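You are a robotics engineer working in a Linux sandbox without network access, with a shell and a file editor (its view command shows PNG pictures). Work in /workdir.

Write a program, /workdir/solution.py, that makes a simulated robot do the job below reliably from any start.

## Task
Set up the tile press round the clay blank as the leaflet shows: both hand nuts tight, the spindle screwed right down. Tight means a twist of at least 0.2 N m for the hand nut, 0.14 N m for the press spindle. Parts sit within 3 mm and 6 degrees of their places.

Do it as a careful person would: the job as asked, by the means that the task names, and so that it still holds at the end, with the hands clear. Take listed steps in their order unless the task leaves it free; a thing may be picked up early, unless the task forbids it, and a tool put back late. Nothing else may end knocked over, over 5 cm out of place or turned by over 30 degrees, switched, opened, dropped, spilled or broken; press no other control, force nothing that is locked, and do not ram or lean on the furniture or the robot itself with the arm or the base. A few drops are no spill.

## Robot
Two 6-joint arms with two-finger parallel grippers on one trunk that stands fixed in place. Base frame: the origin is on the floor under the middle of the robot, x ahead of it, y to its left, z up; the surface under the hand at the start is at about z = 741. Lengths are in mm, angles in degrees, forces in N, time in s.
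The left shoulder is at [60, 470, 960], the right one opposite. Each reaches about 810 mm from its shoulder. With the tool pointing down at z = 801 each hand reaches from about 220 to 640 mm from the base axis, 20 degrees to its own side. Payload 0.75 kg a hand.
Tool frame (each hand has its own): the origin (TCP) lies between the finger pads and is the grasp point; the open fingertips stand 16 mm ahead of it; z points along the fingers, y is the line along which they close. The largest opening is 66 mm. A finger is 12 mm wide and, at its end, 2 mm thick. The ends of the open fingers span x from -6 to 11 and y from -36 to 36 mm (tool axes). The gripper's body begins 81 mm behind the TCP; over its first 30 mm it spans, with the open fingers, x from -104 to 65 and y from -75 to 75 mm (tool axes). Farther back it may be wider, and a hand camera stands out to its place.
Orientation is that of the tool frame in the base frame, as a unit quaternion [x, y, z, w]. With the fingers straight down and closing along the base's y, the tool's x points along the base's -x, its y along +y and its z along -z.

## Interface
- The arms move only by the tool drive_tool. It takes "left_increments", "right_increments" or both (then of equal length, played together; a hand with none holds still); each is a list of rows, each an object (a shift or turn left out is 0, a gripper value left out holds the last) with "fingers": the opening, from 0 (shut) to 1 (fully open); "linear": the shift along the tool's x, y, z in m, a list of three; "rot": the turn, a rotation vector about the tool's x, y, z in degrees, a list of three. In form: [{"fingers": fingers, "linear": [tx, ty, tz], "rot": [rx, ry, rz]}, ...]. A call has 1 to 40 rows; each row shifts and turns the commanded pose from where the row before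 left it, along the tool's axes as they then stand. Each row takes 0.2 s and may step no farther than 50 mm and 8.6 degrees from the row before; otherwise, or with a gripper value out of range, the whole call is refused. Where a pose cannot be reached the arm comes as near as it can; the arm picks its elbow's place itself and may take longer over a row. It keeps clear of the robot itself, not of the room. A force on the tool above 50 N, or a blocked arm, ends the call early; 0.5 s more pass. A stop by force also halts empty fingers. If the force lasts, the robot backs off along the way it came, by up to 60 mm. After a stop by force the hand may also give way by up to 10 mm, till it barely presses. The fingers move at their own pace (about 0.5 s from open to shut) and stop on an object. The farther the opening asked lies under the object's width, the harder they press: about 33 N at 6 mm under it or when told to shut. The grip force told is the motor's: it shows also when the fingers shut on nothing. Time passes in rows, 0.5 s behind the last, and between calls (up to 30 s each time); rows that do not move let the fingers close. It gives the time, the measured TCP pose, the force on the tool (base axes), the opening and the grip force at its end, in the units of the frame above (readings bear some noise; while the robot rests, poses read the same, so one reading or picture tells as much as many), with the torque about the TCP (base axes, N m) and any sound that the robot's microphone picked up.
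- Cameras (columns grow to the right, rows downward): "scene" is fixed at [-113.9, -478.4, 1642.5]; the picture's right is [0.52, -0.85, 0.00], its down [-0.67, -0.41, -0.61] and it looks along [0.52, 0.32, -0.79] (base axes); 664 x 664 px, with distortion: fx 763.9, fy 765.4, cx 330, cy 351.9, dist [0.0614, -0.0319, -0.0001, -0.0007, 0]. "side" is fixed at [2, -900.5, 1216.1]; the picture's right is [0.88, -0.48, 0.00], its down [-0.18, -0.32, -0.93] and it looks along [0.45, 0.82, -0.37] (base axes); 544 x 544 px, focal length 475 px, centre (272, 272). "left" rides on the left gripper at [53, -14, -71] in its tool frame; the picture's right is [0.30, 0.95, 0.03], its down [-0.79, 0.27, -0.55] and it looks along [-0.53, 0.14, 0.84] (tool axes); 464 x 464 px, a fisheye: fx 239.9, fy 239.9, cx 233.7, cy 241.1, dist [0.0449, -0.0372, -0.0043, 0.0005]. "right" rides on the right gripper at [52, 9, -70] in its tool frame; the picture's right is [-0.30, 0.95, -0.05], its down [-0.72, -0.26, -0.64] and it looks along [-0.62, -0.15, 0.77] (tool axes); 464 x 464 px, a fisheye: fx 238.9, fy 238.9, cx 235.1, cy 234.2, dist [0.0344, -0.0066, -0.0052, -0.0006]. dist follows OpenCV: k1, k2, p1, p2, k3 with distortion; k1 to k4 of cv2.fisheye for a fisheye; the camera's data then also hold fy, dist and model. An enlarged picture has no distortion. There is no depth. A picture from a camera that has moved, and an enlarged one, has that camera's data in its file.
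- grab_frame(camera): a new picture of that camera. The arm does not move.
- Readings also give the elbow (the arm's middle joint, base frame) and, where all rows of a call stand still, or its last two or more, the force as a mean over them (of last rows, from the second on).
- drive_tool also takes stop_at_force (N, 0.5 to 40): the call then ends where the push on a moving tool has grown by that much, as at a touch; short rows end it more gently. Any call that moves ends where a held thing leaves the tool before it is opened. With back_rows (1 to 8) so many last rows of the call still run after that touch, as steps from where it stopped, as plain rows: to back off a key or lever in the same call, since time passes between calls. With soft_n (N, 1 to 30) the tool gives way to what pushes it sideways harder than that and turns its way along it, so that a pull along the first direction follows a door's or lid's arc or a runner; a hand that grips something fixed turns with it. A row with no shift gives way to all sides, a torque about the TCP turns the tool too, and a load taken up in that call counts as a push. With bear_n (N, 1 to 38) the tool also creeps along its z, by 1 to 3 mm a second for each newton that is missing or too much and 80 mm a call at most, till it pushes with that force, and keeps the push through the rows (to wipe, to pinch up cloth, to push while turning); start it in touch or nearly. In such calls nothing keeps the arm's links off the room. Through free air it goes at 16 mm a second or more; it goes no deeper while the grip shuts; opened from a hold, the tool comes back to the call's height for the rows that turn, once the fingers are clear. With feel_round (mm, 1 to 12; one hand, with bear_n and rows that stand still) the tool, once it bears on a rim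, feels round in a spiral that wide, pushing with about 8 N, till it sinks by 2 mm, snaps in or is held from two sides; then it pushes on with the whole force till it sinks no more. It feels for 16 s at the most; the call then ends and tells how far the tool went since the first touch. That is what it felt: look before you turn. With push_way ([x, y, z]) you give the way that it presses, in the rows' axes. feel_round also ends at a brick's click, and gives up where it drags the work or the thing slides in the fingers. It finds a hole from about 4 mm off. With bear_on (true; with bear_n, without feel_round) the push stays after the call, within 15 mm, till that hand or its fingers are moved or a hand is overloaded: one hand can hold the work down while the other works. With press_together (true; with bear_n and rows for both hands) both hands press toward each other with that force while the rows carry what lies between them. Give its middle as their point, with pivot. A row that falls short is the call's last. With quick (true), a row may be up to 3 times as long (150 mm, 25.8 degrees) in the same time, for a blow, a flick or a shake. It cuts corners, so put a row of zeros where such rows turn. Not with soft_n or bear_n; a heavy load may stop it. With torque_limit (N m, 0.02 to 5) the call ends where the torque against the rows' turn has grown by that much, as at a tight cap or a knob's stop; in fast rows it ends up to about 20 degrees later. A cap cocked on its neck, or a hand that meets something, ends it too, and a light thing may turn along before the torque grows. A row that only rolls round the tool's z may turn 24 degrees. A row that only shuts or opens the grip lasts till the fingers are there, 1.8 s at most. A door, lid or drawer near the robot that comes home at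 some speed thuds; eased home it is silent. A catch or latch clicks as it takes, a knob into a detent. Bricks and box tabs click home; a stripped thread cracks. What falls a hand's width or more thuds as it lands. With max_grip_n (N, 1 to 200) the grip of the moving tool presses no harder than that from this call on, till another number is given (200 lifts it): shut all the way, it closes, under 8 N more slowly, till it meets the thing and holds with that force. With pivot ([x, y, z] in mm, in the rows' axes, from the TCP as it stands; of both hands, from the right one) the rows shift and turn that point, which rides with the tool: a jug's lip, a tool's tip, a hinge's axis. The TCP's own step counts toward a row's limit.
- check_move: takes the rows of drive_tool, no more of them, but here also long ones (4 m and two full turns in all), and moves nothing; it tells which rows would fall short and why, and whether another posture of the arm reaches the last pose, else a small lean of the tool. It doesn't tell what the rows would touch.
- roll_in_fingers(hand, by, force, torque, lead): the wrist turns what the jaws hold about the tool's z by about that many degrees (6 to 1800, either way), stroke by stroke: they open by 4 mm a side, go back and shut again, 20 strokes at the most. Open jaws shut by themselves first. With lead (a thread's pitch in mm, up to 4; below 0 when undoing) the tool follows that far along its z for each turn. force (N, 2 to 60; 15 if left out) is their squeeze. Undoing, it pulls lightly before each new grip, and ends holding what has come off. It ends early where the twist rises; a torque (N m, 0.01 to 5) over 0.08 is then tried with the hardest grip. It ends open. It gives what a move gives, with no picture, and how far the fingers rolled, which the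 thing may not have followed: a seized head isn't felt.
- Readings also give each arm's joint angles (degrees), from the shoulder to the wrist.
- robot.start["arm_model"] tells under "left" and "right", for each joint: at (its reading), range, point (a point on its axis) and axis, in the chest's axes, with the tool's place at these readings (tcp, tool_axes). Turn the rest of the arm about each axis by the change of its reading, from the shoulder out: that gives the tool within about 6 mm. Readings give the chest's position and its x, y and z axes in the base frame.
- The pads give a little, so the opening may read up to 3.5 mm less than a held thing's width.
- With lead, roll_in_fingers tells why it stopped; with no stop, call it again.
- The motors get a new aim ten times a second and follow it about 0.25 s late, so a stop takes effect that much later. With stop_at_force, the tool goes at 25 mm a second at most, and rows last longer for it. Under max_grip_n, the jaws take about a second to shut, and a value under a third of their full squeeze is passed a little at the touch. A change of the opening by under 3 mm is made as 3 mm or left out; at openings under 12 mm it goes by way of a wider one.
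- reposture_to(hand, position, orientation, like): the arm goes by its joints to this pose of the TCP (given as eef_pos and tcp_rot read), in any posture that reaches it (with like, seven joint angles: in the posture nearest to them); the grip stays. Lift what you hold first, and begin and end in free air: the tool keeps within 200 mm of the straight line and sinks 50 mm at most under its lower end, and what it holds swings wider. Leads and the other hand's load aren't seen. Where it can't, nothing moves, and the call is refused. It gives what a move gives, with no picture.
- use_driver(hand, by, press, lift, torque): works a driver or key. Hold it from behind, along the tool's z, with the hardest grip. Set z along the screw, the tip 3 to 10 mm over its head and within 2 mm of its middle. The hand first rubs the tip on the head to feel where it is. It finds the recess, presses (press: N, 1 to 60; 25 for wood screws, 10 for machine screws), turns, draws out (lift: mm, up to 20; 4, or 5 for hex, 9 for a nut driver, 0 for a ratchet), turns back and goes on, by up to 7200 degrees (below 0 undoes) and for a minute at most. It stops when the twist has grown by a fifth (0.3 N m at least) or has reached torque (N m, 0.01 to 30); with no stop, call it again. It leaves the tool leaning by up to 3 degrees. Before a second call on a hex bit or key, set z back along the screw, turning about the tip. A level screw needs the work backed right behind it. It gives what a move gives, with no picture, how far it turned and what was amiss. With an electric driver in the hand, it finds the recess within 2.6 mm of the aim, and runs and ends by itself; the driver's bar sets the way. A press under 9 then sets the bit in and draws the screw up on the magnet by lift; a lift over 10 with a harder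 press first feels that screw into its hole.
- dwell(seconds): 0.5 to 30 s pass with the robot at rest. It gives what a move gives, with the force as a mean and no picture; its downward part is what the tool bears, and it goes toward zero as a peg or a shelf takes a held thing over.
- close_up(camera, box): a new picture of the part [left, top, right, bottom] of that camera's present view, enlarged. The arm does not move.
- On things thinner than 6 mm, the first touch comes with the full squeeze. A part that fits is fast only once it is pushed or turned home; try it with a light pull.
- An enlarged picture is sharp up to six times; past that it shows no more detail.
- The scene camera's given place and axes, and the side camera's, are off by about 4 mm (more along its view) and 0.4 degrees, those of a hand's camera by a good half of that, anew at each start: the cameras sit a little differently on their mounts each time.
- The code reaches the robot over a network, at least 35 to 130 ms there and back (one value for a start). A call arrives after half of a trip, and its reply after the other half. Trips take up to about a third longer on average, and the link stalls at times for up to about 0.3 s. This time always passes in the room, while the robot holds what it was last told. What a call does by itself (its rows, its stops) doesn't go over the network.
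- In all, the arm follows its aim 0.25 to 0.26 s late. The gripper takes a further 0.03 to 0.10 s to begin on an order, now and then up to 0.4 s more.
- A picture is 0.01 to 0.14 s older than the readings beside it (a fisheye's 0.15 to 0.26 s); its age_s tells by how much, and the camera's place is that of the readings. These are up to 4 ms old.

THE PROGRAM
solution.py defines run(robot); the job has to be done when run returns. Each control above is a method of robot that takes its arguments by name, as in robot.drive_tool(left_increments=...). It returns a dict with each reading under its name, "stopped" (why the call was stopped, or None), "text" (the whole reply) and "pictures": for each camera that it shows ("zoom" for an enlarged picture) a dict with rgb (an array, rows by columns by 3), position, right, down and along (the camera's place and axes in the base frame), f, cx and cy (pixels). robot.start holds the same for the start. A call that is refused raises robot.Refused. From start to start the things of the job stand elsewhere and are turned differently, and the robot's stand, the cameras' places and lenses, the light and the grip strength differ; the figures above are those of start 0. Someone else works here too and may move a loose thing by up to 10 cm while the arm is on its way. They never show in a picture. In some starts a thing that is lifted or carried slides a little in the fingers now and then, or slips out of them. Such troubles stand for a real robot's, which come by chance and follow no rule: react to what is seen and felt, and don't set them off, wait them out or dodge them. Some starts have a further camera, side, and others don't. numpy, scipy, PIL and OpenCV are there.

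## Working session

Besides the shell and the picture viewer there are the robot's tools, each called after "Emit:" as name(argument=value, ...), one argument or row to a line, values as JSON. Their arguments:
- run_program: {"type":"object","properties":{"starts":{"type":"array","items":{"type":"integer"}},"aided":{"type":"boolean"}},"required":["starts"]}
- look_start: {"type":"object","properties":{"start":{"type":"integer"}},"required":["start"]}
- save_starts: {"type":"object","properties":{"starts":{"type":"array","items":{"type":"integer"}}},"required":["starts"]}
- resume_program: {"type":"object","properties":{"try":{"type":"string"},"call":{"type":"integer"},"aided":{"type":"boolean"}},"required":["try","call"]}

Start 0 reads:
t: 0.0
left_eef_pos: [347.8, 49.4, 959.4]
left_tcp_rot: [0.003, 1.0, 0.007, -0.005]
left_ft_force: [0.1, 0.2, 0.7]
left_wrist_torque: [0.04, -0.01, 0.0]
left_opening: 66.0
left_finger_force: 0.0
left_joint angles: [55.6, 33.1, 0.0, 60.6, 0.0, 87.2, 55.2]
left_elbow: [181.0, 293.9, 1178.9]
right_eef_pos: [449.8, -339.8, 1014.3]
right_tcp_rot: [-0.001, 1.0, -0.003, -0.007]
right_ft_force: [0.4, -0.1, -0.2]
right_wrist_torque: [0.01, -0.01, 0.01]
right_opening: 66.0
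right_finger_force: 0.1
right_joint angles: [18.6, 11.0, 0.0, 84.6, -0.1, 85.3, 18.4]
right_elbow: [170.0, -433.1, 1243.0]
chest position: [0.0, 0.1, 959.8]
chest axes: [[1.0, -0.0001, 0.0], [0.0001, 1.0, 0.0], [0.0, 0.0, 1.0]]
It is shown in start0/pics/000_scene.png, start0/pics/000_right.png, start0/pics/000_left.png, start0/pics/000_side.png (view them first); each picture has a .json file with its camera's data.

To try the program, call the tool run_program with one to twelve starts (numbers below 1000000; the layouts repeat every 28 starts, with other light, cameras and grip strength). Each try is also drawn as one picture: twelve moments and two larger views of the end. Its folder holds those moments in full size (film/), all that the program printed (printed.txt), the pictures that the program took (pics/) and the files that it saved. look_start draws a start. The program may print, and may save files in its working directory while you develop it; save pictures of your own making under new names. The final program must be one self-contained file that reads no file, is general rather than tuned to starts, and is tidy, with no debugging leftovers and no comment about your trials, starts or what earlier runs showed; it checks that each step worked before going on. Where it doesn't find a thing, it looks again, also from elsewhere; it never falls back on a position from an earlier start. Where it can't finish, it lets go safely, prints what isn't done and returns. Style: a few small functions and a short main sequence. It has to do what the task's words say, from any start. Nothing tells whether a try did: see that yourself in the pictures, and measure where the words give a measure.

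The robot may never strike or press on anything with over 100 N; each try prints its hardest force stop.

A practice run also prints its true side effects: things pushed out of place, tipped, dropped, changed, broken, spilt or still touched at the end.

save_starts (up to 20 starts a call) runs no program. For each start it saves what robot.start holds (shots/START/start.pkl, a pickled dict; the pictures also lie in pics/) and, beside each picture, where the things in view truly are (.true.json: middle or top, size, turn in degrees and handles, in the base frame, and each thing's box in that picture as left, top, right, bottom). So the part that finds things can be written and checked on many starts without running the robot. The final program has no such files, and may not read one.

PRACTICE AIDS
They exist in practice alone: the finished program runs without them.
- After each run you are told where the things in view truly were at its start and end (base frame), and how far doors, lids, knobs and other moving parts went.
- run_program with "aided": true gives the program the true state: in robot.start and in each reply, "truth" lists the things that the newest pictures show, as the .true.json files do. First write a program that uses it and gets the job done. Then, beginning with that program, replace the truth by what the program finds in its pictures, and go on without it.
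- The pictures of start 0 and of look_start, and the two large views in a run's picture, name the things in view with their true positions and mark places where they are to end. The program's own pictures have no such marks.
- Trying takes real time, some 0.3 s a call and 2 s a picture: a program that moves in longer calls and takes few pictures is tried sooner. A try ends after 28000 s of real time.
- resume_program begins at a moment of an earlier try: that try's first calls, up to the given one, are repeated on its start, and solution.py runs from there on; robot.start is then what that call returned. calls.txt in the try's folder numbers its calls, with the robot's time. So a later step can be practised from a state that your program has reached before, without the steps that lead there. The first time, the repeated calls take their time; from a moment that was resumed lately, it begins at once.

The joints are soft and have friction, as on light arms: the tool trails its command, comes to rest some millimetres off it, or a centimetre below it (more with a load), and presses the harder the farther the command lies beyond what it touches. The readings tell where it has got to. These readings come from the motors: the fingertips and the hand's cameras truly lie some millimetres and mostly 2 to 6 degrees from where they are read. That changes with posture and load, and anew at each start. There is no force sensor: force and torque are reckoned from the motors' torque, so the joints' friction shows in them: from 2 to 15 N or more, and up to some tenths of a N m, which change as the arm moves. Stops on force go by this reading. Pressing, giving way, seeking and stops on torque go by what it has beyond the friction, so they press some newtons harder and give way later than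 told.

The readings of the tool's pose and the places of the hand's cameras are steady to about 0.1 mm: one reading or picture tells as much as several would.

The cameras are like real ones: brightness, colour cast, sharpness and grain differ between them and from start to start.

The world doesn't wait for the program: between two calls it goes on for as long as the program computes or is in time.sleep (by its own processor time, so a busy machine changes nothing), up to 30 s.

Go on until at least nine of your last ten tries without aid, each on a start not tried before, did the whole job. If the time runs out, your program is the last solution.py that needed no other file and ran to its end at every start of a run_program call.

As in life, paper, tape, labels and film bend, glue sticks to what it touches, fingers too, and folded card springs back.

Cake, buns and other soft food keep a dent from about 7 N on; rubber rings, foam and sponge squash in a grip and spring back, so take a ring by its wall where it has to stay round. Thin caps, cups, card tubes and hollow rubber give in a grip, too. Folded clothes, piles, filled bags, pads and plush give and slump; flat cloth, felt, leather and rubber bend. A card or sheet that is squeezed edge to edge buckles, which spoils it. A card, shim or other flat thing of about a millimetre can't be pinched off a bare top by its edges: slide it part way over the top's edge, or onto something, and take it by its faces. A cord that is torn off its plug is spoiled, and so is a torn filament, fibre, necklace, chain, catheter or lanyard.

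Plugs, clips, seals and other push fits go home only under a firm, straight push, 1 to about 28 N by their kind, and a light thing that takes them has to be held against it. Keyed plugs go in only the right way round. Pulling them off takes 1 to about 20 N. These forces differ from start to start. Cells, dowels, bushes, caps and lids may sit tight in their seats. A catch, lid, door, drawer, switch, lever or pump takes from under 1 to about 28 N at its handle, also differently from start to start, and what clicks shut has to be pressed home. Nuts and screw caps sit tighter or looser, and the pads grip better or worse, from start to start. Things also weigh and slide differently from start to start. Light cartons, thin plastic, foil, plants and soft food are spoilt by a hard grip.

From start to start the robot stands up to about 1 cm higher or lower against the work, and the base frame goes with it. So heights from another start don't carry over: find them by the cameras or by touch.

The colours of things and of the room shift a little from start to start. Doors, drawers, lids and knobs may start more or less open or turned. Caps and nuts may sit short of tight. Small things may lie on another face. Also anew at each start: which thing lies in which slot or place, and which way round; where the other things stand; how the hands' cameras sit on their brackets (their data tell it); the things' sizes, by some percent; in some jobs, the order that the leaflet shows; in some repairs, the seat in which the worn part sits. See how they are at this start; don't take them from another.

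```bash
cd /workdir; ls -laR . | head -50; for f in start0/pics/*.json; do echo $f; cat $f; echo; done; nproc; free -g; python3 -V
```

```text
.:
total 16
drwxr-xr-x  4 agent agent 4096 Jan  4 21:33 .
drwxr-xr-x 22 root  root  4096 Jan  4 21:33 ..
drwxr-xr-x  2 agent agent 4096 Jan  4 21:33 pics
drwxr-xr-x  3 agent agent 4096 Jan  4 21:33 start0

./pics:
total 8
drwxr-xr-x 2 agent agent 4096 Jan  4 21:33 .
drwxr-xr-x 4 agent agent 4096 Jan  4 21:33 ..

./start0:
total 12
drwxr-xr-x 3 agent agent 4096 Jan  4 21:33 .
drwxr-xr-x 4 agent agent 4096 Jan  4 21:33 ..
drwxr-xr-x 2 agent agent 4096 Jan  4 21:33 pics

./start0/pics:
total 1604
drwxr-xr-x 2 agent agent   4096 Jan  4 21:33 .
drwxr-xr-x 3 agent agent   4096 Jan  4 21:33 ..
-rw-r--r-- 1 agent agent    270 Jan  1  1970 000_left.json
-rw-r--r-- 1 agent agent 324130 Jan  1  1970 000_left.png
-rw-r--r-- 1 agent agent    276 Jan  1  1970 000_right.json
-rw-r--r-- 1 agent agent 301507 Jan  1  1970 000_right.png
-rw-r--r-- 1 agent agent    278 Jan  1  1970 000_scene.json
-rw-r--r-- 1 agent agent 532302 Jan  1  1970 000_scene.png
-rw-r--r-- 1 agent agent    195 Jan  1  1970 000_side.json
-rw-r--r-- 1 agent agent 452105 Jan  1  1970 000_side.png
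start0/pics/000_left.json
{"position": [294.9, 33.7, 1029.3], "right": [-0.2982, 0.9543, -0.018], "down": [0.7975, 0.2595, 0.5448], "along": [0.5246, 0.148, -0.8383], "f": 239.9, "cx": 233.7, "cy": 241.1, "fy": 239.9, "dist": [0.0449, -0.0372, -0.0043, 0.0005], "model": "fisheye", "age_s": 0.18}
start0/pics/000_right.json
{"position": [398.7, -330.4, 1084.0], "right": [0.2942, 0.9549, 0.0415], "down": [0.7317, -0.2529, 0.6329], "along": [0.6148, -0.1557, -0.7731], "f": 238.9, "cx": 235.1, "cy": 234.2, "fy": 238.9, "dist": [0.0344, -0.0066, -0.0052, -0.0006], "model": "fisheye", "age_s": 0.205}
start0/pics/000_scene.json
{"position": [-113.9, -478.4, 1642.5], "right": [0.5242, -0.8516, 0.0], "down": [-0.6729, -0.4142, -0.6129], "along": [0.5219, 0.3213, -0.7902], "f": 763.9, "cx": 330.0, "cy": 351.9, "fy": 765.4, "dist": [0.0614, -0.0319, -0.0001, -0.0007, 0], "model": "radial", "age_s": 0.019}
start0/pics/000_side.json
{"position": [2.0, -900.5, 1216.1], "right": [0.8769, -0.4807, 0.0], "down": [-0.1755, -0.3202, -0.9309], "along": [0.4475, 0.8163, -0.3652], "f": 474.8, "cx": 272.0, "cy": 272.0, "age_s": 0.037}
2
               total        used        free      shared  buff/cache   available
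Mem:               3           0           3           0           0           3
Swap:              0           0           0
Python 3.13.15
```

View /workdir/start0/pics/000_scene.png

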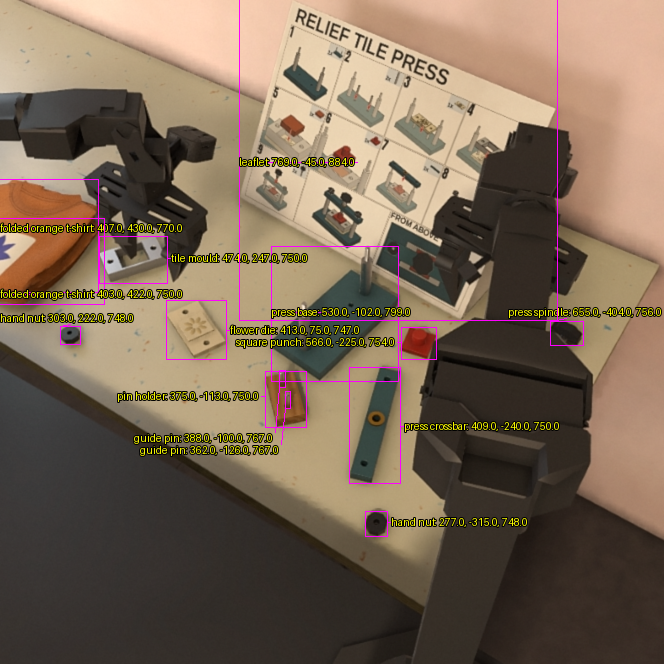

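View /workdir/start0/pics/000_right.png

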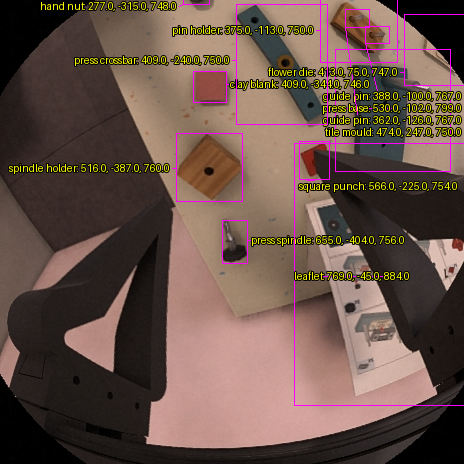

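View /workdir/start0/pics/000_left.png

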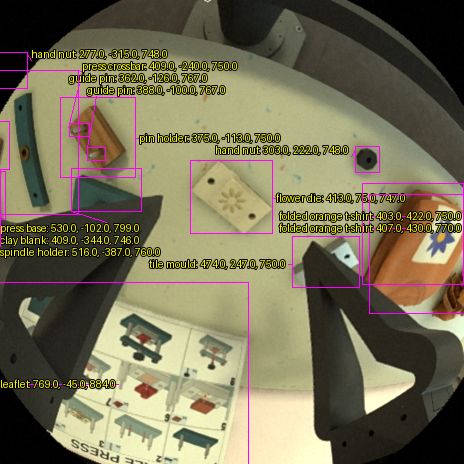

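View /workdir/start0/pics/000_side.png

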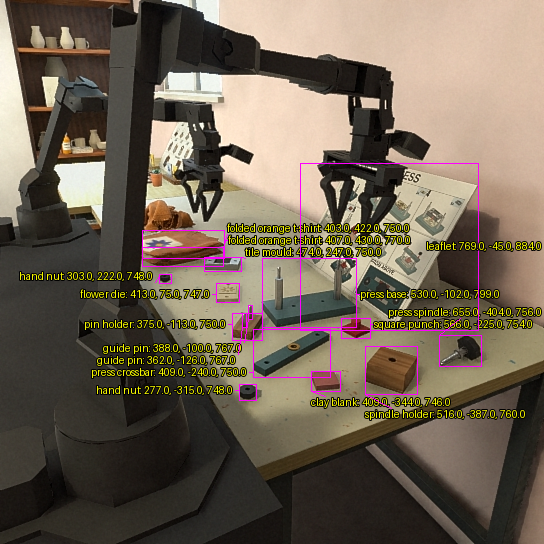

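Emit:
save_starts(
  starts=[0,1,2,3,4,5,6,7,8,9,10,11,12,13],
)

```text
shots/0: start.pkl, pics/000_scene.true.json, pics/000_right.true.json, pics/000_left.true.json, pics/000_side.true.json
shots/1: start.pkl, pics/000_scene.true.json, pics/000_right.true.json, pics/000_left.true.json, pics/000_side.true.json
shots/2: start.pkl, pics/000_scene.true.json, pics/000_right.true.json, pics/000_left.true.json, pics/000_side.true.json
shots/3: start.pkl, pics/000_scene.true.json, pics/000_right.true.json, pics/000_left.true.json, pics/000_side.true.json
shots/4: start.pkl, pics/000_scene.true.json, pics/000_right.true.json, pics/000_left.true.json, pics/000_side.true.json
shots/5: start.pkl, pics/000_scene.true.json, pics/000_right.true.json, pics/000_left.true.json, pics/000_side.true.json
shots/6: start.pkl, pics/000_scene.true.json, pics/000_right.true.json, pics/000_left.true.json, pics/000_side.true.json
shots/7: start.pkl, pics/000_scene.true.json, pics/000_right.true.json, pics/000_left.true.json, pics/000_side.true.json
shots/8: start.pkl, pics/000_scene.true.json, pics/000_right.true.json, pics/000_left.true.json, pics/000_side.true.json
shots/9: start.pkl, pics/000_scene.true.json, pics/000_right.true.json, pics/000_left.true.json, pics/000_side.true.json
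shots/10: start.pkl, pics/000_scene.true.json, pics/000_right.true.json, pics/000_left.true.json, pics/000_side.true.json
shots/11: start.pkl, pics/000_scene.true.json, pics/000_right.true.json, pics/000_left.true.json, pics/000_side.true.json
shots/12: start.pkl, pics/000_scene.true.json, pics/000_right.true.json, pics/000_left.true.json, pics/000_side.true.json
shots/13: start.pkl, pics/000_scene.true.json, pics/000_right.true.json, pics/000_left.true.json, pics/000_side.true.json
```

```bash
cd /workdir; ls -R shots | head -40; cat shots/0/pics/*scene*.true.json; pip list 2>/dev/null
```

```text
shots:
0
1
10
11
12
13
2
3
4
5
6
7
8
9

shots/0:
pics
start.pkl

shots/0/pics:
000_left.json
000_left.png
000_left.true.json
000_right.json
000_right.png
000_right.true.json
000_scene.json
000_scene.png
000_scene.true.json
000_side.json
000_side.png
000_side.true.json

shots/1:
pics
start.pkl

shots/1/pics:
000_left.json
{"time_s": 0.0, "things": [{"name": "press base", "centre": [530.0, -102.0, 799.0], "size": [187.0, 94.0, 117.0], "yaw": 172.0, "tilt": 0, "foot_top_z": [741.0, 858.0], "box": [271, 246, 398, 381]}, {"name": "guide pin", "centre": [388.0, -100.0, 767.0], "size": [7.0, 7.0, 43.0], "yaw": -105.0, "tilt": 0, "foot_top_z": [745.0, 789.0], "box": [279, 370, 285, 387]}, {"name": "guide pin", "centre": [362.0, -126.0, 767.0], "size": [7.0, 7.0, 43.0], "yaw": 76.0, "tilt": 0, "foot_top_z": [745.0, 789.0], "box": [285, 391, 290, 408]}, {"name": "flower die", "centre": [413.0, 75.0, 747.0], "size": [94.0, 52.0, 12.0], "yaw": 64.0, "tilt": 0, "foot_top_z": [741.0, 753.0], "box": [166, 300, 226, 359]}, {"name": "tile mould", "centre": [474.0, 247.0, 750.0], "size": [94.0, 52.0, 19.0], "yaw": 147.0, "tilt": 0, "foot_top_z": [741.0, 760.0], "box": [99, 236, 167, 283]}, {"name":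 "clay blank", "centre": [409.0, -344.0, 746.0], "size": [40.0, 40.0, 10.0], "yaw": 69.0, "tilt": 0, "foot_top_z": [741.0, 751.0]}, {"name": "square punch", "centre": [566.0, -225.0, 754.0], "size": [42.0, 42.0, 26.0], "yaw": -171.0, "tilt": 0, "foot_top_z": [741.0, 767.0], "box": [401, 327, 436, 359]}, {"name": "press crossbar", "centre": [409.0, -240.0, 750.0], "size": [178.0, 30.0, 18.0], "yaw": -163.0, "tilt": 0, "foot_top_z": [741.0, 759.0], "box": [349, 367, 400, 483]}, {"name": "hand nut", "centre": [277.0, -315.0, 748.0], "size": [28.0, 28.0, 15.0], "yaw": 38.0, "tilt": 0, "foot_top_z": [741.0, 756.0], "box": [365, 511, 387, 536]}, {"name": "hand nut", "centre": [303.0, 222.0, 748.0], "size": [28.0, 28.0, 15.0], "yaw": 13.0, "tilt": 0, "foot_top_z": [741.0, 756.0], "box": [60, 326, 80, 344]}, {"name": "press spindle", "centre": [655.0, -404.0, 756.0], "size": [45.0, 45.0, 74.0], "yaw": -132.0, "tilt": 73, "foot_top_z": [717.0, 794.0], "box": [550, 321, 583, 345]}, {"name": "spindle holder", "centre": [516.0, -387.0, 760.0], "size": [66.0, 66.0, 37.0], "yaw": -62.0, "tilt": 0, "foot_top_z": [741.0, 778.0]}, {"name": "pin holder", "centre": [375.0, -113.0, 750.0], "size": [75.0, 41.0, 19.0], "yaw": -134.0, "tilt": 0, "foot_top_z": [741.0, 760.0], "box": [265, 371, 306, 427]}, {"name": "folded orange t-shirt", "centre": [407.0, 430.0, 770.0], "corners": [[520.0, 350.0, 779.0], [511.0, 535.0, 770.0], [296.0, 506.0, 780.0], [329.0, 320.0, 780.0]], "top_z": 782.0, "box": [-25, 179, 98, 292]}, {"name": "folded orange t-shirt", "centre": [403.0, 422.0, 750.0], "corners": [[510.0, 339.0, 760.0], [510.0, 522.0, 754.0], [296.0, 503.0, 760.0], [321.0, 318.0, 760.0]], "top_z": 761.0, "box": [-24, 218, 104, 304]}, {"name": "leaflet", "centre": [769.0, -45.0, 884.0], "size": [454.0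, 208.0, 287.0], "yaw": -96.0, "tilt": 0, "foot_top_z": [741.0, 1027.0], "box": [239, -1, 557, 320]}]}
```

Emit:
save_starts(
  starts=[14,15,16,17,18,19,20,21,22,23,24,25,26,27],
)

```text
shots/14: start.pkl, pics/000_scene.true.json, pics/000_right.true.json, pics/000_left.true.json, pics/000_side.true.json
shots/15: start.pkl, pics/000_scene.true.json, pics/000_right.true.json, pics/000_left.true.json, pics/000_side.true.json
shots/16: start.pkl, pics/000_scene.true.json, pics/000_right.true.json, pics/000_left.true.json, pics/000_side.true.json
shots/17: start.pkl, pics/000_scene.true.json, pics/000_right.true.json, pics/000_left.true.json, pics/000_side.true.json
shots/18: start.pkl, pics/000_scene.true.json, pics/000_right.true.json, pics/000_left.true.json, pics/000_side.true.json
shots/19: start.pkl, pics/000_scene.true.json, pics/000_right.true.json, pics/000_left.true.json, pics/000_side.true.json
shots/20: start.pkl, pics/000_scene.true.json, pics/000_right.true.json, pics/000_left.true.json, pics/000_side.true.json
shots/21: start.pkl, pics/000_scene.true.json, pics/000_right.true.json, pics/000_left.true.json, pics/000_side.true.json
shots/22: start.pkl, pics/000_scene.true.json, pics/000_right.true.json, pics/000_left.true.json, pics/000_side.true.json
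shots/23: start.pkl, pics/000_scene.true.json, pics/000_right.true.json, pics/000_left.true.json, pics/000_side.true.json
shots/24: start.pkl, pics/000_scene.true.json, pics/000_right.true.json, pics/000_left.true.json, pics/000_side.true.json
shots/25: start.pkl, pics/000_scene.true.json, pics/000_right.true.json, pics/000_left.true.json, pics/000_side.true.json
shots/26: start.pkl, pics/000_scene.true.json, pics/000_right.true.json, pics/000_left.true.json, pics/000_side.true.json
shots/27: start.pkl, pics/000_scene.true.json, pics/000_right.true.json, pics/000_left.true.json, pics/000_side.true.json
```

```bash
cd /workdir; cat > /tmp/a.py <<'E'
import pickle, json, glob, numpy as np, cv2, scipy
print(cv2.__version__, scipy.__version__, np.__version__)
s=pickle.load(open('shots/0/start.pkl','rb'))
for k,v in s.items():
    if k=='pictures':
        for c,p in v.items(): print(c,{a:(b if a!='rgb' else b.shape) for a,b in p.items()})
    else: print(k,v)
E
python3 /tmp/a.py; python3 -c "import matplotlib; print(matplotlib.__version__)"; python3 -c "import torch"; python3 -c "import sklearn"; python3 -c "import numba"; which gcc g++ cc; ls $(python3 -c "import site;print(site.getsitepackages()[0])")
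```

```text
4.12.0 1.16.1 2.3.5
stopped None
text t: 0.0
left_eef_pos: [347.8, 49.4, 959.4]
left_tcp_rot: [0.003, 1.0, 0.007, -0.005]
left_ft_force: [0.1, 0.2, 0.7]
left_wrist_torque: [0.04, -0.01, 0.0]
left_opening: 66.0
left_finger_force: 0.0
left_joint angles: [55.6, 33.1, 0.0, 60.6, 0.0, 87.2, 55.2]
left_elbow: [181.0, 293.9, 1178.9]
right_eef_pos: [449.8, -339.8, 1014.3]
right_tcp_rot: [-0.001, 1.0, -0.003, -0.007]
right_ft_force: [0.4, -0.1, -0.2]
right_wrist_torque: [0.01, -0.01, 0.01]
right_opening: 66.0
right_finger_force: 0.1
right_joint angles: [18.6, 11.0, 0.0, 84.6, -0.1, 85.3, 18.4]
right_elbow: [170.0, -433.1, 1243.0]
chest position: [0.0, 0.1, 959.8]
chest axes: [[1.0, -0.0001, 0.0], [0.0001, 1.0, 0.0], [0.0, 0.0, 1.0]]
t 0.0
left_eef_pos [347.8, 49.4, 959.4]
left_tcp_rot [0.003, 1.0, 0.007, -0.005]
left_ft_force [0.1, 0.2, 0.7]
left_wrist_torque [0.04, -0.01, 0.0]
left_opening 66.0
left_finger_force 0.0
left_joint angles [55.6, 33.1, 0.0, 60.6, 0.0, 87.2, 55.2]
left_elbow [181.0, 293.9, 1178.9]
right_eef_pos [449.8, -339.8, 1014.3]
right_tcp_rot [-0.001, 1.0, -0.003, -0.007]
right_ft_force [0.4, -0.1, -0.2]
right_wrist_torque [0.01, -0.01, 0.01]
right_opening 66.0
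right_finger_force 0.1
right_joint angles [18.6, 11.0, 0.0, 84.6, -0.1, 85.3, 18.4]
right_elbow [170.0, -433.1, 1243.0]
chest position [0.0, 0.1, 959.8]
chest axes [[1.0, -0.0001, 0.0], [0.0001, 1.0, 0.0], [0.0, 0.0, 1.0]]
scene {'position': array([-113.9, -478.4, 1642.5]), 'right': array([ 0.5242, -0.8516,  0.    ]), 'down': array([-0.6729, -0.4142, -0.6129]), 'along': array([ 0.5219,  0.3213, -0.7902]), 'f': 763.9, 'cx': 330.0, 'cy': 351.9, 'fy': 765.4, 'dist': array([ 0.0614, -0.0319, -0.0001, -0.0007,  0.    ]), 'model': 'radial', 'age_s': 0.019, 'rgb': (664, 664, 3)}
right {'position': array([ 398.7, -330.4, 1084. ]), 'right': array([0.2942, 0.9549, 0.0415]), 'down': array([ 0.7317, -0.2529,  0.6329]), 'along': array([ 0.6148, -0.1557, -0.7731]), 'f': 238.9, 'cx': 235.1, 'cy': 234.2, 'fy': 238.9, 'dist': array([ 0.0344, -0.0066, -0.0052, -0.0006]), 'model': 'fisheye', 'age_s': 0.205, 'rgb': (464, 464, 3)}
left {'position': array([ 294.9,   33.7, 1029.3]), 'right': array([-0.2982,  0.9543, -0.018 ]), 'down': array([0.7975, 0.2595, 0.5448]), 'along': array([ 0.5246,  0.148 , -0.8383]), 'f': 239.9, 'cx': 233.7, 'cy': 241.1, 'fy': 239.9, 'dist': array([ 0.0449, -0.0372, -0.0043,  0.0005]), 'model': 'fisheye', 'age_s': 0.18, 'rgb': (464, 464, 3)}
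side {'position': array([   2. , -900.5, 1216.1]), 'right': array([ 0.8769, -0.4807,  0.    ]), 'down': array([-0.1755, -0.3202, -0.9309]), 'along': array([ 0.4475,  0.8163, -0.3652]), 'f': 474.8, 'cx': 272.0, 'cy': 272.0, 'age_s': 0.037, 'rgb': (544, 544, 3)}
arm_model {'left': {'at': [55.59, 33.15, 0.0, 60.61, 0.04, 87.24, 55.16], 'range': [[-175.0, 175.0], [-104.0, 70.0], [0.0, 0.0], [2.0, 178.0], [-175.0, 175.0], [-105.0, 126.0], [-175.0, 175.0]], 'point': [[60.0, 470.0, -48.0], [60.0, 470.0, 0.0], [60.0, 470.0, 0.0], [180.9, 293.5, 218.6], [293.6, 128.9, 205.5], [350.0, 46.5, 198.9], [348.9, 48.0, 94.2]], 'axis': [[0.0, 0.0, -1.0], [0.825, 0.5651, 0.0], [0.0, 0.0, 0.0], [0.825, 0.5651, 0.0], [-0.5639, 0.8233, 0.0656], [0.825, 0.5651, -0.0007], [0.0104, -0.014, 0.9998]], 'slides': [False, False, False, False, False, False, False], 'tcp': [348.0, 49.3, -0.8], 'tool_axes': [[-0.9999, 0.0066, 0.0097], [0.0068, 0.9999, 0.0139], [-0.0096, 0.014, -0.9999]]}, 'right': {'at': [18.56, 10.98, 0.0, 84.6, -0.14, 85.33, 18.41], 'range': [[-175.0, 175.0], [-104.0, 70.0], [0.0, 0.0], [2.0, 178.0], [-175.0, 175.0], [-105.0, 126.0], [-175.0, 175.0]], 'point': [[60.0, -470.0, -48.1], [60.0, -470.0, 0.0], [60.0, -470.0, 0.0], [169.6, -433.2, 283.2], [358.3, -369.9, 263.7], [452.6, -338.2, 254.0], [451.1, -339.0, 149.3]], 'axis': [[0.0, 0.0, 1.0], [-0.3182, 0.948, 0.0], [0.0, 0.0, 0.0], [-0.3182, 0.948, 0.0], [0.9435, 0.3167, -0.0972], [-0.3184, 0.9479, -0.0023], [-0.0143, -0.0073, -0.9999]], 'slides': [False, False, False, False, False, False, False], 'tcp': [449.9, -339.7, 54.3], 'tool_axes': [[-0.9999, -0.0019, 0.0135], [-0.002, 1.0, -0.0072], [-0.0135, -0.0073, -0.9999]]}}
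OpenGL
PIL
__pycache__
absl
absl_py-2.2.2.dist-info
etils
etils-1.12.0.dist-info
fsspec
fsspec-2024.12.0.dist-info
glfw
glfw-2.10.0.dist-info
importlib_resources
importlib_resources-6.4.4.dist-info
mujoco
mujoco-3.10.0.dist-info
mujoco.libs
numpy
numpy-2.3.5.dist-info
numpy.libs
pillow-12.3.0.dist-info
pillow.libs
pyopengl-3.1.10.dist-info
scipy
scipy-1.16.1.dist-info
scipy.libs
typing_extensions-4.15.0.dist-info
typing_extensions.py
zipp
zipp-3.21.0.dist-infoTraceback (most recent call last):
  File "<string>", line 1, in <module>
    import matplotlib; print(matplotlib.__version__)
    ^^^^^^^^^^^^^^^^^
ModuleNotFoundError: No module named 'matplotlib'
Traceback (most recent call last):
  File "<string>", line 1, in <module>
    import torch
ModuleNotFoundError: No module named 'torch'
Traceback (most recent call last):
  File "<string>", line 1, in <module>
    import sklearn
ModuleNotFoundError: No module named 'sklearn'
Traceback (most recent call last):
  File "<string>", line 1, in <module>
    import numba
ModuleNotFoundError: No module named 'numba'
which: no gcc in (/usr/local/sbin:/usr/local/bin:/usr/sbin:/usr/bin:/sbin:/bin)
which: no g++ in (/usr/local/sbin:/usr/local/bin:/usr/sbin:/usr/bin:/sbin:/bin)
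which: no cc in (/usr/local/sbin:/usr/local/bin:/usr/sbin:/usr/bin:/sbin:/bin)
```

```bash
cd /workdir; mkdir -p dev; cat > dev/tab.py <<'E'
import pickle, json, glob, numpy as np
def things(s):
    out=[]
    for f in sorted(glob.glob(f'/workdir/shots/{s}/pics/*.true.json')):
        for t in json.load(open(f))['things']:
            if not any(o['name']==t['name'] and o.get('centre')==t.get('centre') for o in out): out.append(t)
    return out
if __name__=='__main__':
  names=['press base','guide pin','flower die','tile mould','clay blank','square punch','press crossbar','hand nut','press spindle','spindle holder','pin holder','leaflet']
  allnames={}
  for s in range(28):
    T=things(s)
    for t in T: allnames.setdefault(t['name'],[]).append(s)
  for k,v in allnames.items(): print(k,len(v),v if len(v)<15 else '')
  for n in ['press base','press spindle','spindle holder','leaflet']:
    print(n)
    for s in range(28):
        for t in things(s):
            if t['name']==n: print(' ',s,t['centre'],t['size'],t['yaw'],t['tilt'],t['foot_top_z'])
E
python3 dev/tab.py
cat > dev/mont.py <<'E'
import sys, cv2, numpy as np
def mont(files,out,cols=3,size=None):
    ims=[cv2.imread(f) if isinstance(f,str) else f for f in files]
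    if size: ims=[cv2.resize(i,(size,int(size*i.shape[0]/i.shape[1])),interpolation=cv2.INTER_AREA if size<i.shape[1] else cv2.INTER_CUBIC) for i in ims]
    h=max(i.shape[0] for i in ims); w=max(i.shape[1] for i in ims)
    rows=(len(ims)+cols-1)//cols
    M=np.zeros((rows*h,cols*w,3),np.uint8)
    for k,i in enumerate(ims): M[k//cols*h:k//cols*h+i.shape[0],k%cols*w:k%cols*w+i.shape[1]]=i
    cv2.imwrite(out,M)
if __name__=='__main__':
    mont(sys.argv[4:],sys.argv[1],int(sys.argv[2]),int(sys.argv[3]) or None)
E
python3 dev/mont.py /tmp/m1.png 3 0 shots/{1,2,3,4,5,6}/pics/000_scene.png
```

```text
press base 28 
guide pin 56 
flower die 28 
tile mould 28 
clay blank 28 
square punch 28 
press crossbar 28 
hand nut 56 
press spindle 28 
spindle holder 25 
pin holder 28 
folded orange t-shirt 13 [0, 0, 1, 2, 2, 11, 11, 21, 22, 22, 23, 23, 27]
leaflet 5 [0, 3, 5, 6, 23]
press base
  0 [530.0, -102.0, 799.0] [187.0, 94.0, 117.0] 172.0 0 [741.0, 858.0]
  1 [492.0, 138.0, 806.0] [188.0, 94.0, 118.0] -41.0 0 [747.0, 865.0]
  2 [516.0, 187.0, 809.0] [197.0, 99.0, 123.0] -8.0 0 [747.0, 870.0]
  3 [555.0, -120.0, 795.0] [190.0, 95.0, 119.0] -96.0 0 [735.0, 854.0]
  4 [411.0, 57.0, 794.0] [189.0, 94.0, 118.0] 114.0 0 [735.0, 853.0]
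  5 [496.0, 100.0, 791.0] [193.0, 97.0, 121.0] -155.0 0 [731.0, 851.0]
  6 [480.0, 51.0, 795.0] [185.0, 92.0, 116.0] 174.0 0 [737.0, 853.0]
  7 [480.0, 13.0, 793.0] [195.0, 98.0, 122.0] -88.0 0 [732.0, 854.0]
  8 [580.0, 16.0, 795.0] [185.0, 92.0, 115.0] -57.0 0 [738.0, 853.0]
  9 [518.0, 22.0, 799.0] [198.0, 99.0, 124.0] -91.0 0 [737.0, 861.0]
  10 [566.0, 58.0, 808.0] [197.0, 99.0, 123.0] 96.0 0 [746.0, 870.0]
  11 [471.0, 96.0, 811.0] [196.0, 98.0, 122.0] -161.0 0 [750.0, 872.0]
  12 [509.0, -152.0, 803.0] [186.0, 93.0, 117.0] -98.0 0 [745.0, 861.0]
  13 [565.0, -1.0, 791.0] [193.0, 97.0, 121.0] 37.0 0 [730.0, 851.0]
  14 [404.0, -15.0, 799.0] [198.0, 99.0, 124.0] -99.0 0 [737.0, 861.0]
  15 [575.0, -120.0, 804.0] [193.0, 97.0, 121.0] 108.0 0 [744.0, 865.0]
  16 [571.0, -123.0, 799.0] [196.0, 98.0, 122.0] 16.0 0 [738.0, 860.0]
  17 [528.0, 11.0, 808.0] [200.0, 100.0, 125.0] -89.0 0 [745.0, 870.0]
  18 [565.0, -4.0, 796.0] [188.0, 94.0, 117.0] 130.0 0 [737.0, 854.0]
  19 [430.0, -3.0, 793.0] [195.0, 98.0, 122.0] -87.0 0 [732.0, 854.0]
  20 [454.0, 22.0, 806.0] [189.0, 94.0, 118.0] 118.0 0 [747.0, 865.0]
  21 [479.0, -19.0, 792.0] [186.0, 93.0, 116.0] -76.0 0 [733.0, 850.0]
  22 [456.0, 226.0, 793.0] [188.0, 94.0, 118.0] -173.0 0 [734.0, 852.0]
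  23 [429.0, 12.0, 790.0] [187.0, 94.0, 117.0] -174.0 0 [731.0, 848.0]
  24 [457.0, -77.0, 800.0] [195.0, 98.0, 122.0] -85.0 0 [739.0, 861.0]
  25 [469.0, -118.0, 804.0] [194.0, 97.0, 121.0] -17.0 0 [743.0, 864.0]
  26 [594.0, 15.0, 806.0] [188.0, 94.0, 117.0] 43.0 0 [747.0, 865.0]
  27 [485.0, 206.0, 809.0] [193.0, 97.0, 121.0] 67.0 0 [749.0, 869.0]
press spindle
  0 [655.0, -404.0, 756.0] [45.0, 45.0, 74.0] -132.0 73 [717.0, 794.0]
  1 [418.0, -137.0, 762.0] [45.0, 45.0, 75.0] -180.0 73 [728.0, 795.0]
  2 [550.0, 27.0, 763.0] [47.0, 47.0, 78.0] 158.0 73 [729.0, 797.0]
  3 [459.0, -319.0, 751.0] [46.0, 46.0, 76.0] -57.0 73 [718.0, 783.0]
  4 [490.0, -192.0, 750.0] [45.0, 45.0, 75.0] 139.0 73 [714.0, 785.0]
  5 [583.0, -67.0, 746.0] [46.0, 46.0, 77.0] -75.0 73 [707.0, 785.0]
  6 [417.0, -161.0, 752.0] [44.0, 44.0, 74.0] 54.0 73 [720.0, 784.0]
  7 [499.0, -269.0, 747.0] [47.0, 47.0, 78.0] -65.0 73 [713.0, 781.0]
  8 [469.0, -222.0, 752.0] [44.0, 44.0, 73.0] 118.0 73 [715.0, 790.0]
  9 [393.0, -158.0, 753.0] [48.0, 48.0, 79.0] 105.0 73 [716.0, 790.0]
  10 [503.0, -85.0, 762.0] [47.0, 47.0, 78.0] -25.0 73 [721.0, 803.0]
  11 [413.0, -117.0, 765.0] [47.0, 47.0, 78.0] -134.0 73 [732.0, 799.0]
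  12 [707.0, -325.0, 760.0] [45.0, 45.0, 74.0] -74.0 73 [727.0, 792.0]
  13 [706.0, -183.0, 746.0] [46.0, 46.0, 77.0] 92.0 73 [712.0, 779.0]
  14 [517.0, -265.0, 753.0] [48.0, 48.0, 79.0] 158.0 73 [711.0, 795.0]
  15 [657.0, -381.0, 759.0] [46.0, 46.0, 77.0] -141.0 73 [725.0, 793.0]
  16 [488.0, -358.0, 753.0] [47.0, 47.0, 78.0] -105.0 73 [719.0, 787.0]
  17 [460.0, -260.0, 761.0] [48.0, 48.0, 79.0] 23.0 73 [722.0, 800.0]
  18 [493.0, -278.0, 752.0] [45.0, 45.0, 75.0] -47.0 73 [713.0, 790.0]
  19 [525.0, -292.0, 747.0] [47.0, 47.0, 78.0] -173.0 73 [708.0, 787.0]
  20 [401.0, -151.0, 762.0] [45.0, 45.0, 75.0] -117.0 73 [721.0, 803.0]
  21 [629.0, -24.0, 748.0] [45.0, 45.0, 74.0] 48.0 73 [716.0, 780.0]
  22 [476.0, 58.0, 749.0] [45.0, 45.0, 75.0] -93.0 73 [711.0, 788.0]
  23 [399.0, -293.0, 746.0] [45.0, 45.0, 74.0] 163.0 73 [714.0, 778.0]
  24 [613.0, -361.0, 754.0] [47.0, 47.0, 78.0] 85.0 73 [721.0, 788.0]
  25 [578.0, -349.0, 759.0] [46.0, 46.0, 77.0] -167.0 73 [725.0, 792.0]
  26 [618.0, -140.0, 762.0] [45.0, 45.0, 75.0] -70.0 73 [724.0, 801.0]
  27 [544.0, -178.0, 764.0] [46.0, 46.0, 77.0] -54.0 73 [725.0, 804.0]
spindle holder
  0 [516.0, -387.0, 760.0] [66.0, 66.0, 37.0] -62.0 0 [741.0, 778.0]
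  1 [551.0, -127.0, 766.0] [66.0, 66.0, 38.0] -71.0 0 [747.0, 785.0]
  2 [542.0, -77.0, 767.0] [69.0, 69.0, 39.0] -122.0 0 [747.0, 787.0]
  3 [538.0, -291.0, 754.0] [67.0, 67.0, 38.0] -134.0 0 [735.0, 773.0]
  4 [498.0, -137.0, 754.0] [66.0, 66.0, 38.0] -100.0 0 [735.0, 773.0]
  5 [518.0, -111.0, 764.0] [68.0, 68.0, 39.0] -43.0 90 [731.0, 798.0]
  6 [484.0, -169.0, 756.0] [65.0, 65.0, 37.0] -141.0 0 [737.0, 774.0]
  7 [554.0, -256.0, 751.0] [68.0, 68.0, 39.0] -57.0 0 [732.0, 771.0]
  8 [582.0, -215.0, 756.0] [65.0, 65.0, 37.0] -96.0 0 [738.0, 775.0]
  9 [521.0, -135.0, 772.0] [69.0, 69.0, 40.0] -96.0 90 [737.0, 807.0]
  10 [565.0, -235.0, 781.0] [69.0, 69.0, 39.0] -83.0 90 [746.0, 815.0]
  11 [540.0, -221.0, 769.0] [69.0, 69.0, 39.0] -88.0 0 [750.0, 789.0]
  12 [579.0, -348.0, 763.0] [65.0, 65.0, 37.0] -147.0 0 [745.0, 782.0]
  14 [444.0, -320.0, 757.0] [69.0, 69.0, 40.0] -121.0 0 [737.0, 777.0]
  15 [601.0, -339.0, 778.0] [68.0, 68.0, 39.0] -120.0 90 [744.0, 811.0]
  16 [589.0, -380.0, 757.0] [68.0, 68.0, 39.0] -39.0 0 [738.0, 777.0]
  17 [520.0, -198.0, 765.0] [70.0, 70.0, 40.0] 46.0 180 [745.0, 785.0]
  18 [549.0, -230.0, 770.0] [66.0, 66.0, 38.0] 130.0 90 [737.0, 803.0]
  20 [538.0, -191.0, 766.0] [66.0, 66.0, 38.0] -108.0 0 [747.0, 785.0]
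  22 [554.0, -57.0, 753.0] [66.0, 66.0, 38.0] -88.0 0 [734.0, 772.0]
  23 [448.0, -243.0, 750.0] [66.0, 66.0, 37.0] -115.0 0 [731.0, 769.0]
  24 [515.0, -338.0, 758.0] [68.0, 68.0, 39.0] -70.0 0 [739.0, 778.0]
  25 [537.0, -294.0, 763.0] [68.0, 68.0, 39.0] -50.0 0 [743.0, 782.0]
  26 [637.0, -241.0, 780.0] [66.0, 66.0, 38.0] -29.0 90 [747.0, 813.0]
  27 [554.0, -97.0, 782.0] [68.0, 68.0, 39.0] -145.0 90 [749.0, 816.0]
leaflet
  0 [769.0, -45.0, 884.0] [454.0, 208.0, 287.0] -96.0 0 [741.0, 1027.0]
  3 [760.0, 68.0, 878.0] [450.0, 207.0, 285.0] -84.0 0 [735.0, 1020.0]
  5 [754.0, 188.0, 866.0] [430.0, 197.0, 271.0] -87.0 0 [731.0, 1002.0]
  6 [762.0, 157.0, 874.0] [432.0, 198.0, 273.0] -88.0 0 [737.0, 1010.0]
  23 [740.0, -65.0, 870.0] [439.0, 201.0, 278.0] -94.0 0 [731.0, 1009.0]
```

View /tmp/m1.png

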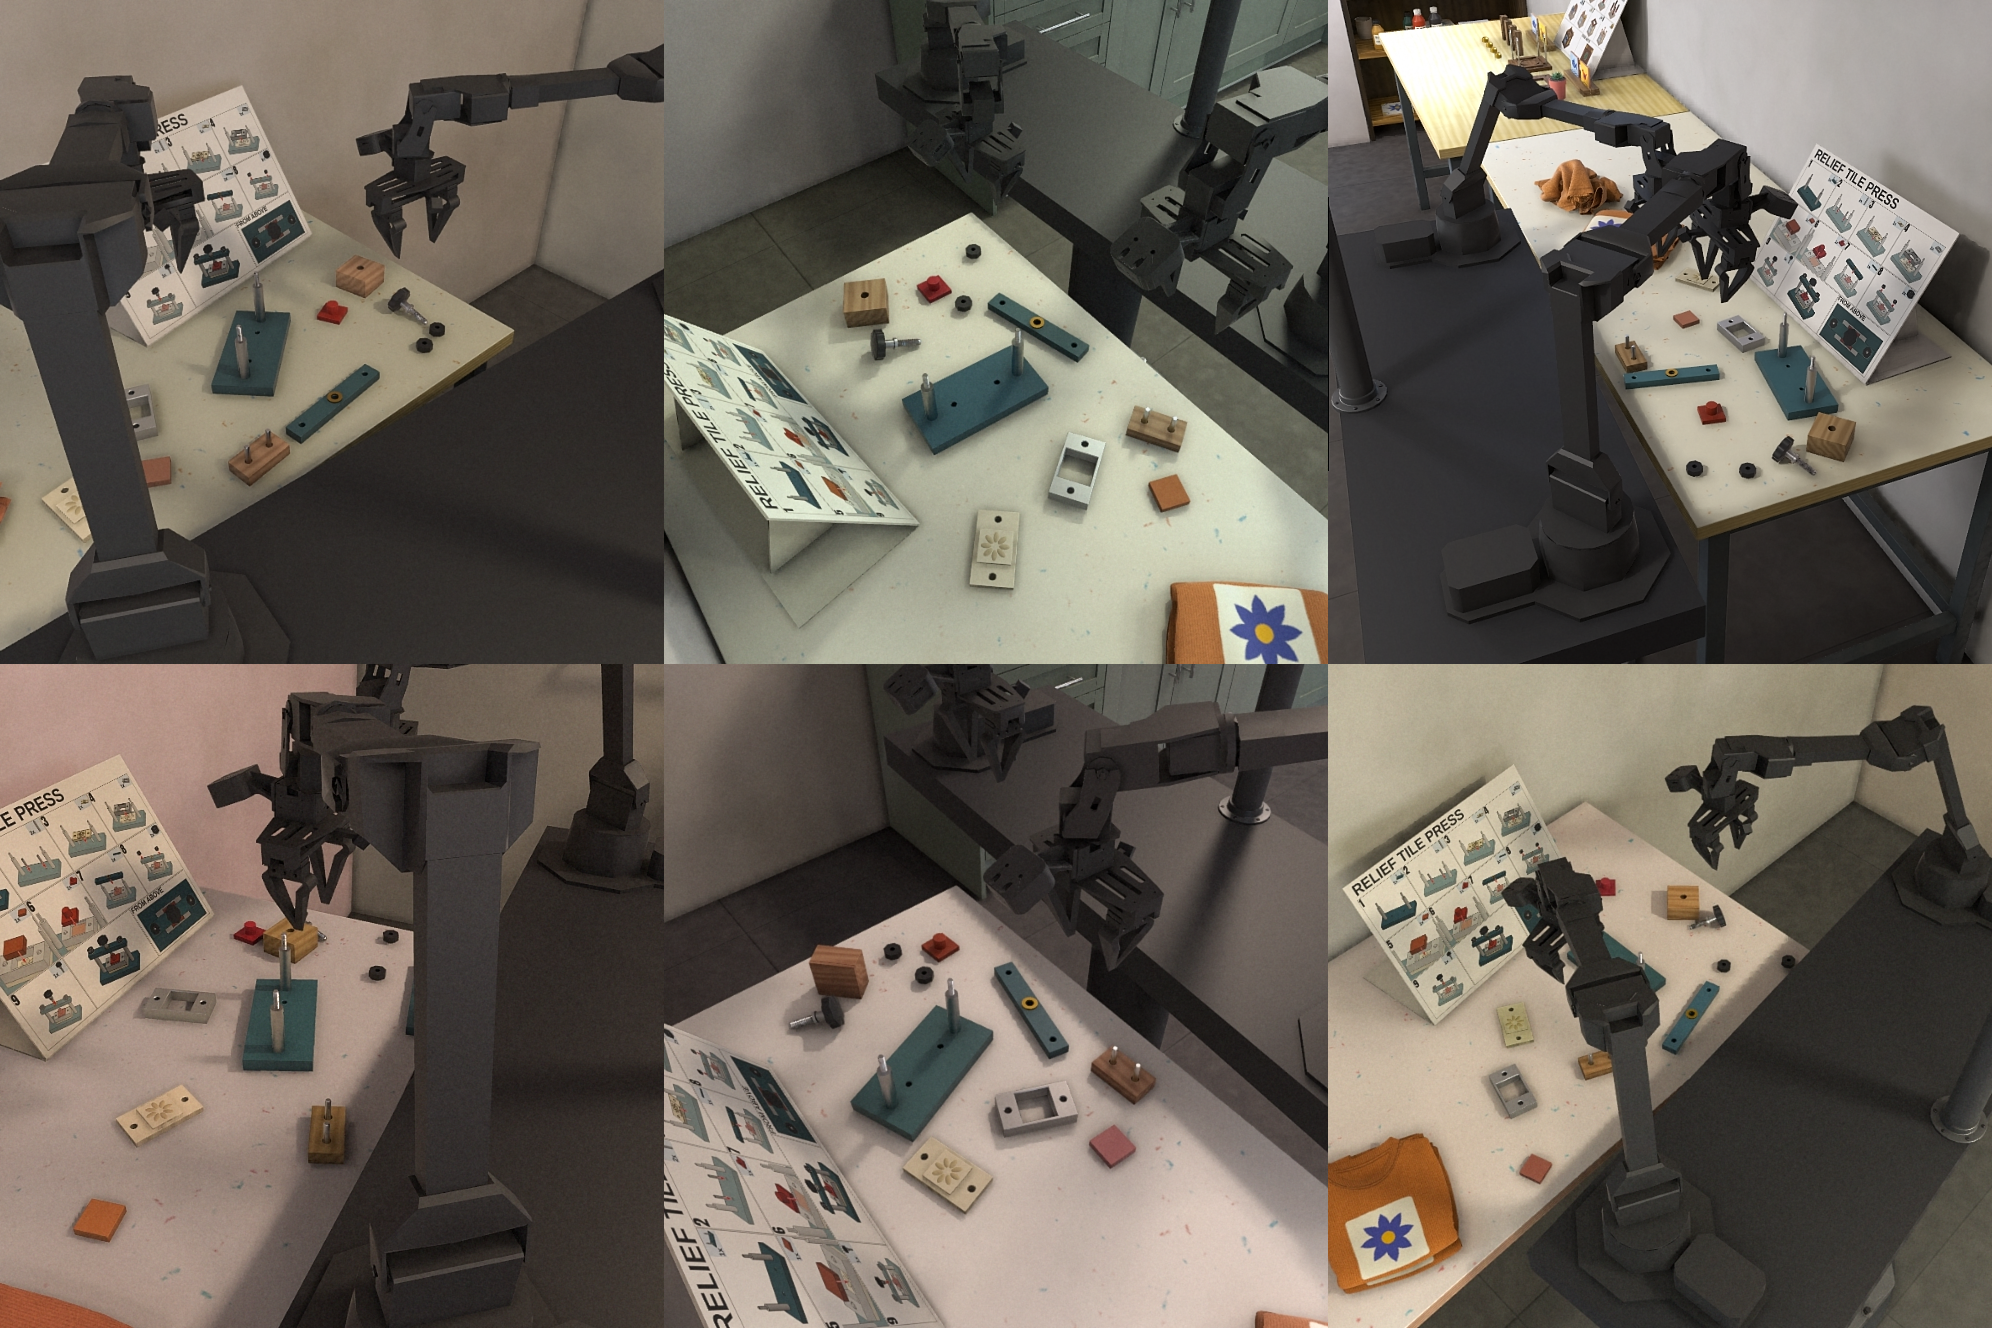

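```bash
cd /workdir; cat > solution.py <<'E'
import numpy as np, pickle
def run(robot):
    s=robot.start
    print(s.get('truth'))
    r=robot.drive_tool(right_increments=[{"linear":[0.02,-0.04,0]}]*6)
    print(r['text'])
    print(r.keys(), r['pictures'].keys())
    for box in ([240,0,560,320],[270,20,400,150],[380,60,510,190],[245,85,375,215],[360,130,490,260],[240,140,380,280],[360,190,500,330],[260,235,410,385],[160,290,240,370],[250,360,330,440],[390,310,450,370],[530,300,600,370]):
        r=robot.close_up(camera='scene',box=box)
    print(r['text'])
    print({k:(v if k!='rgb' else v.shape) for k,v in r['pictures']['zoom'].items()})
    r=robot.close_up(camera='left',box=[180,150,280,250])
    print(r['text'])
    print({k:(v if k!='rgb' else v.shape) for k,v in r['pictures']['zoom'].items()})
    print(r.keys())
    print([a for a in dir(robot) if not a.startswith('_')])
E
```

```text
(no output)
```

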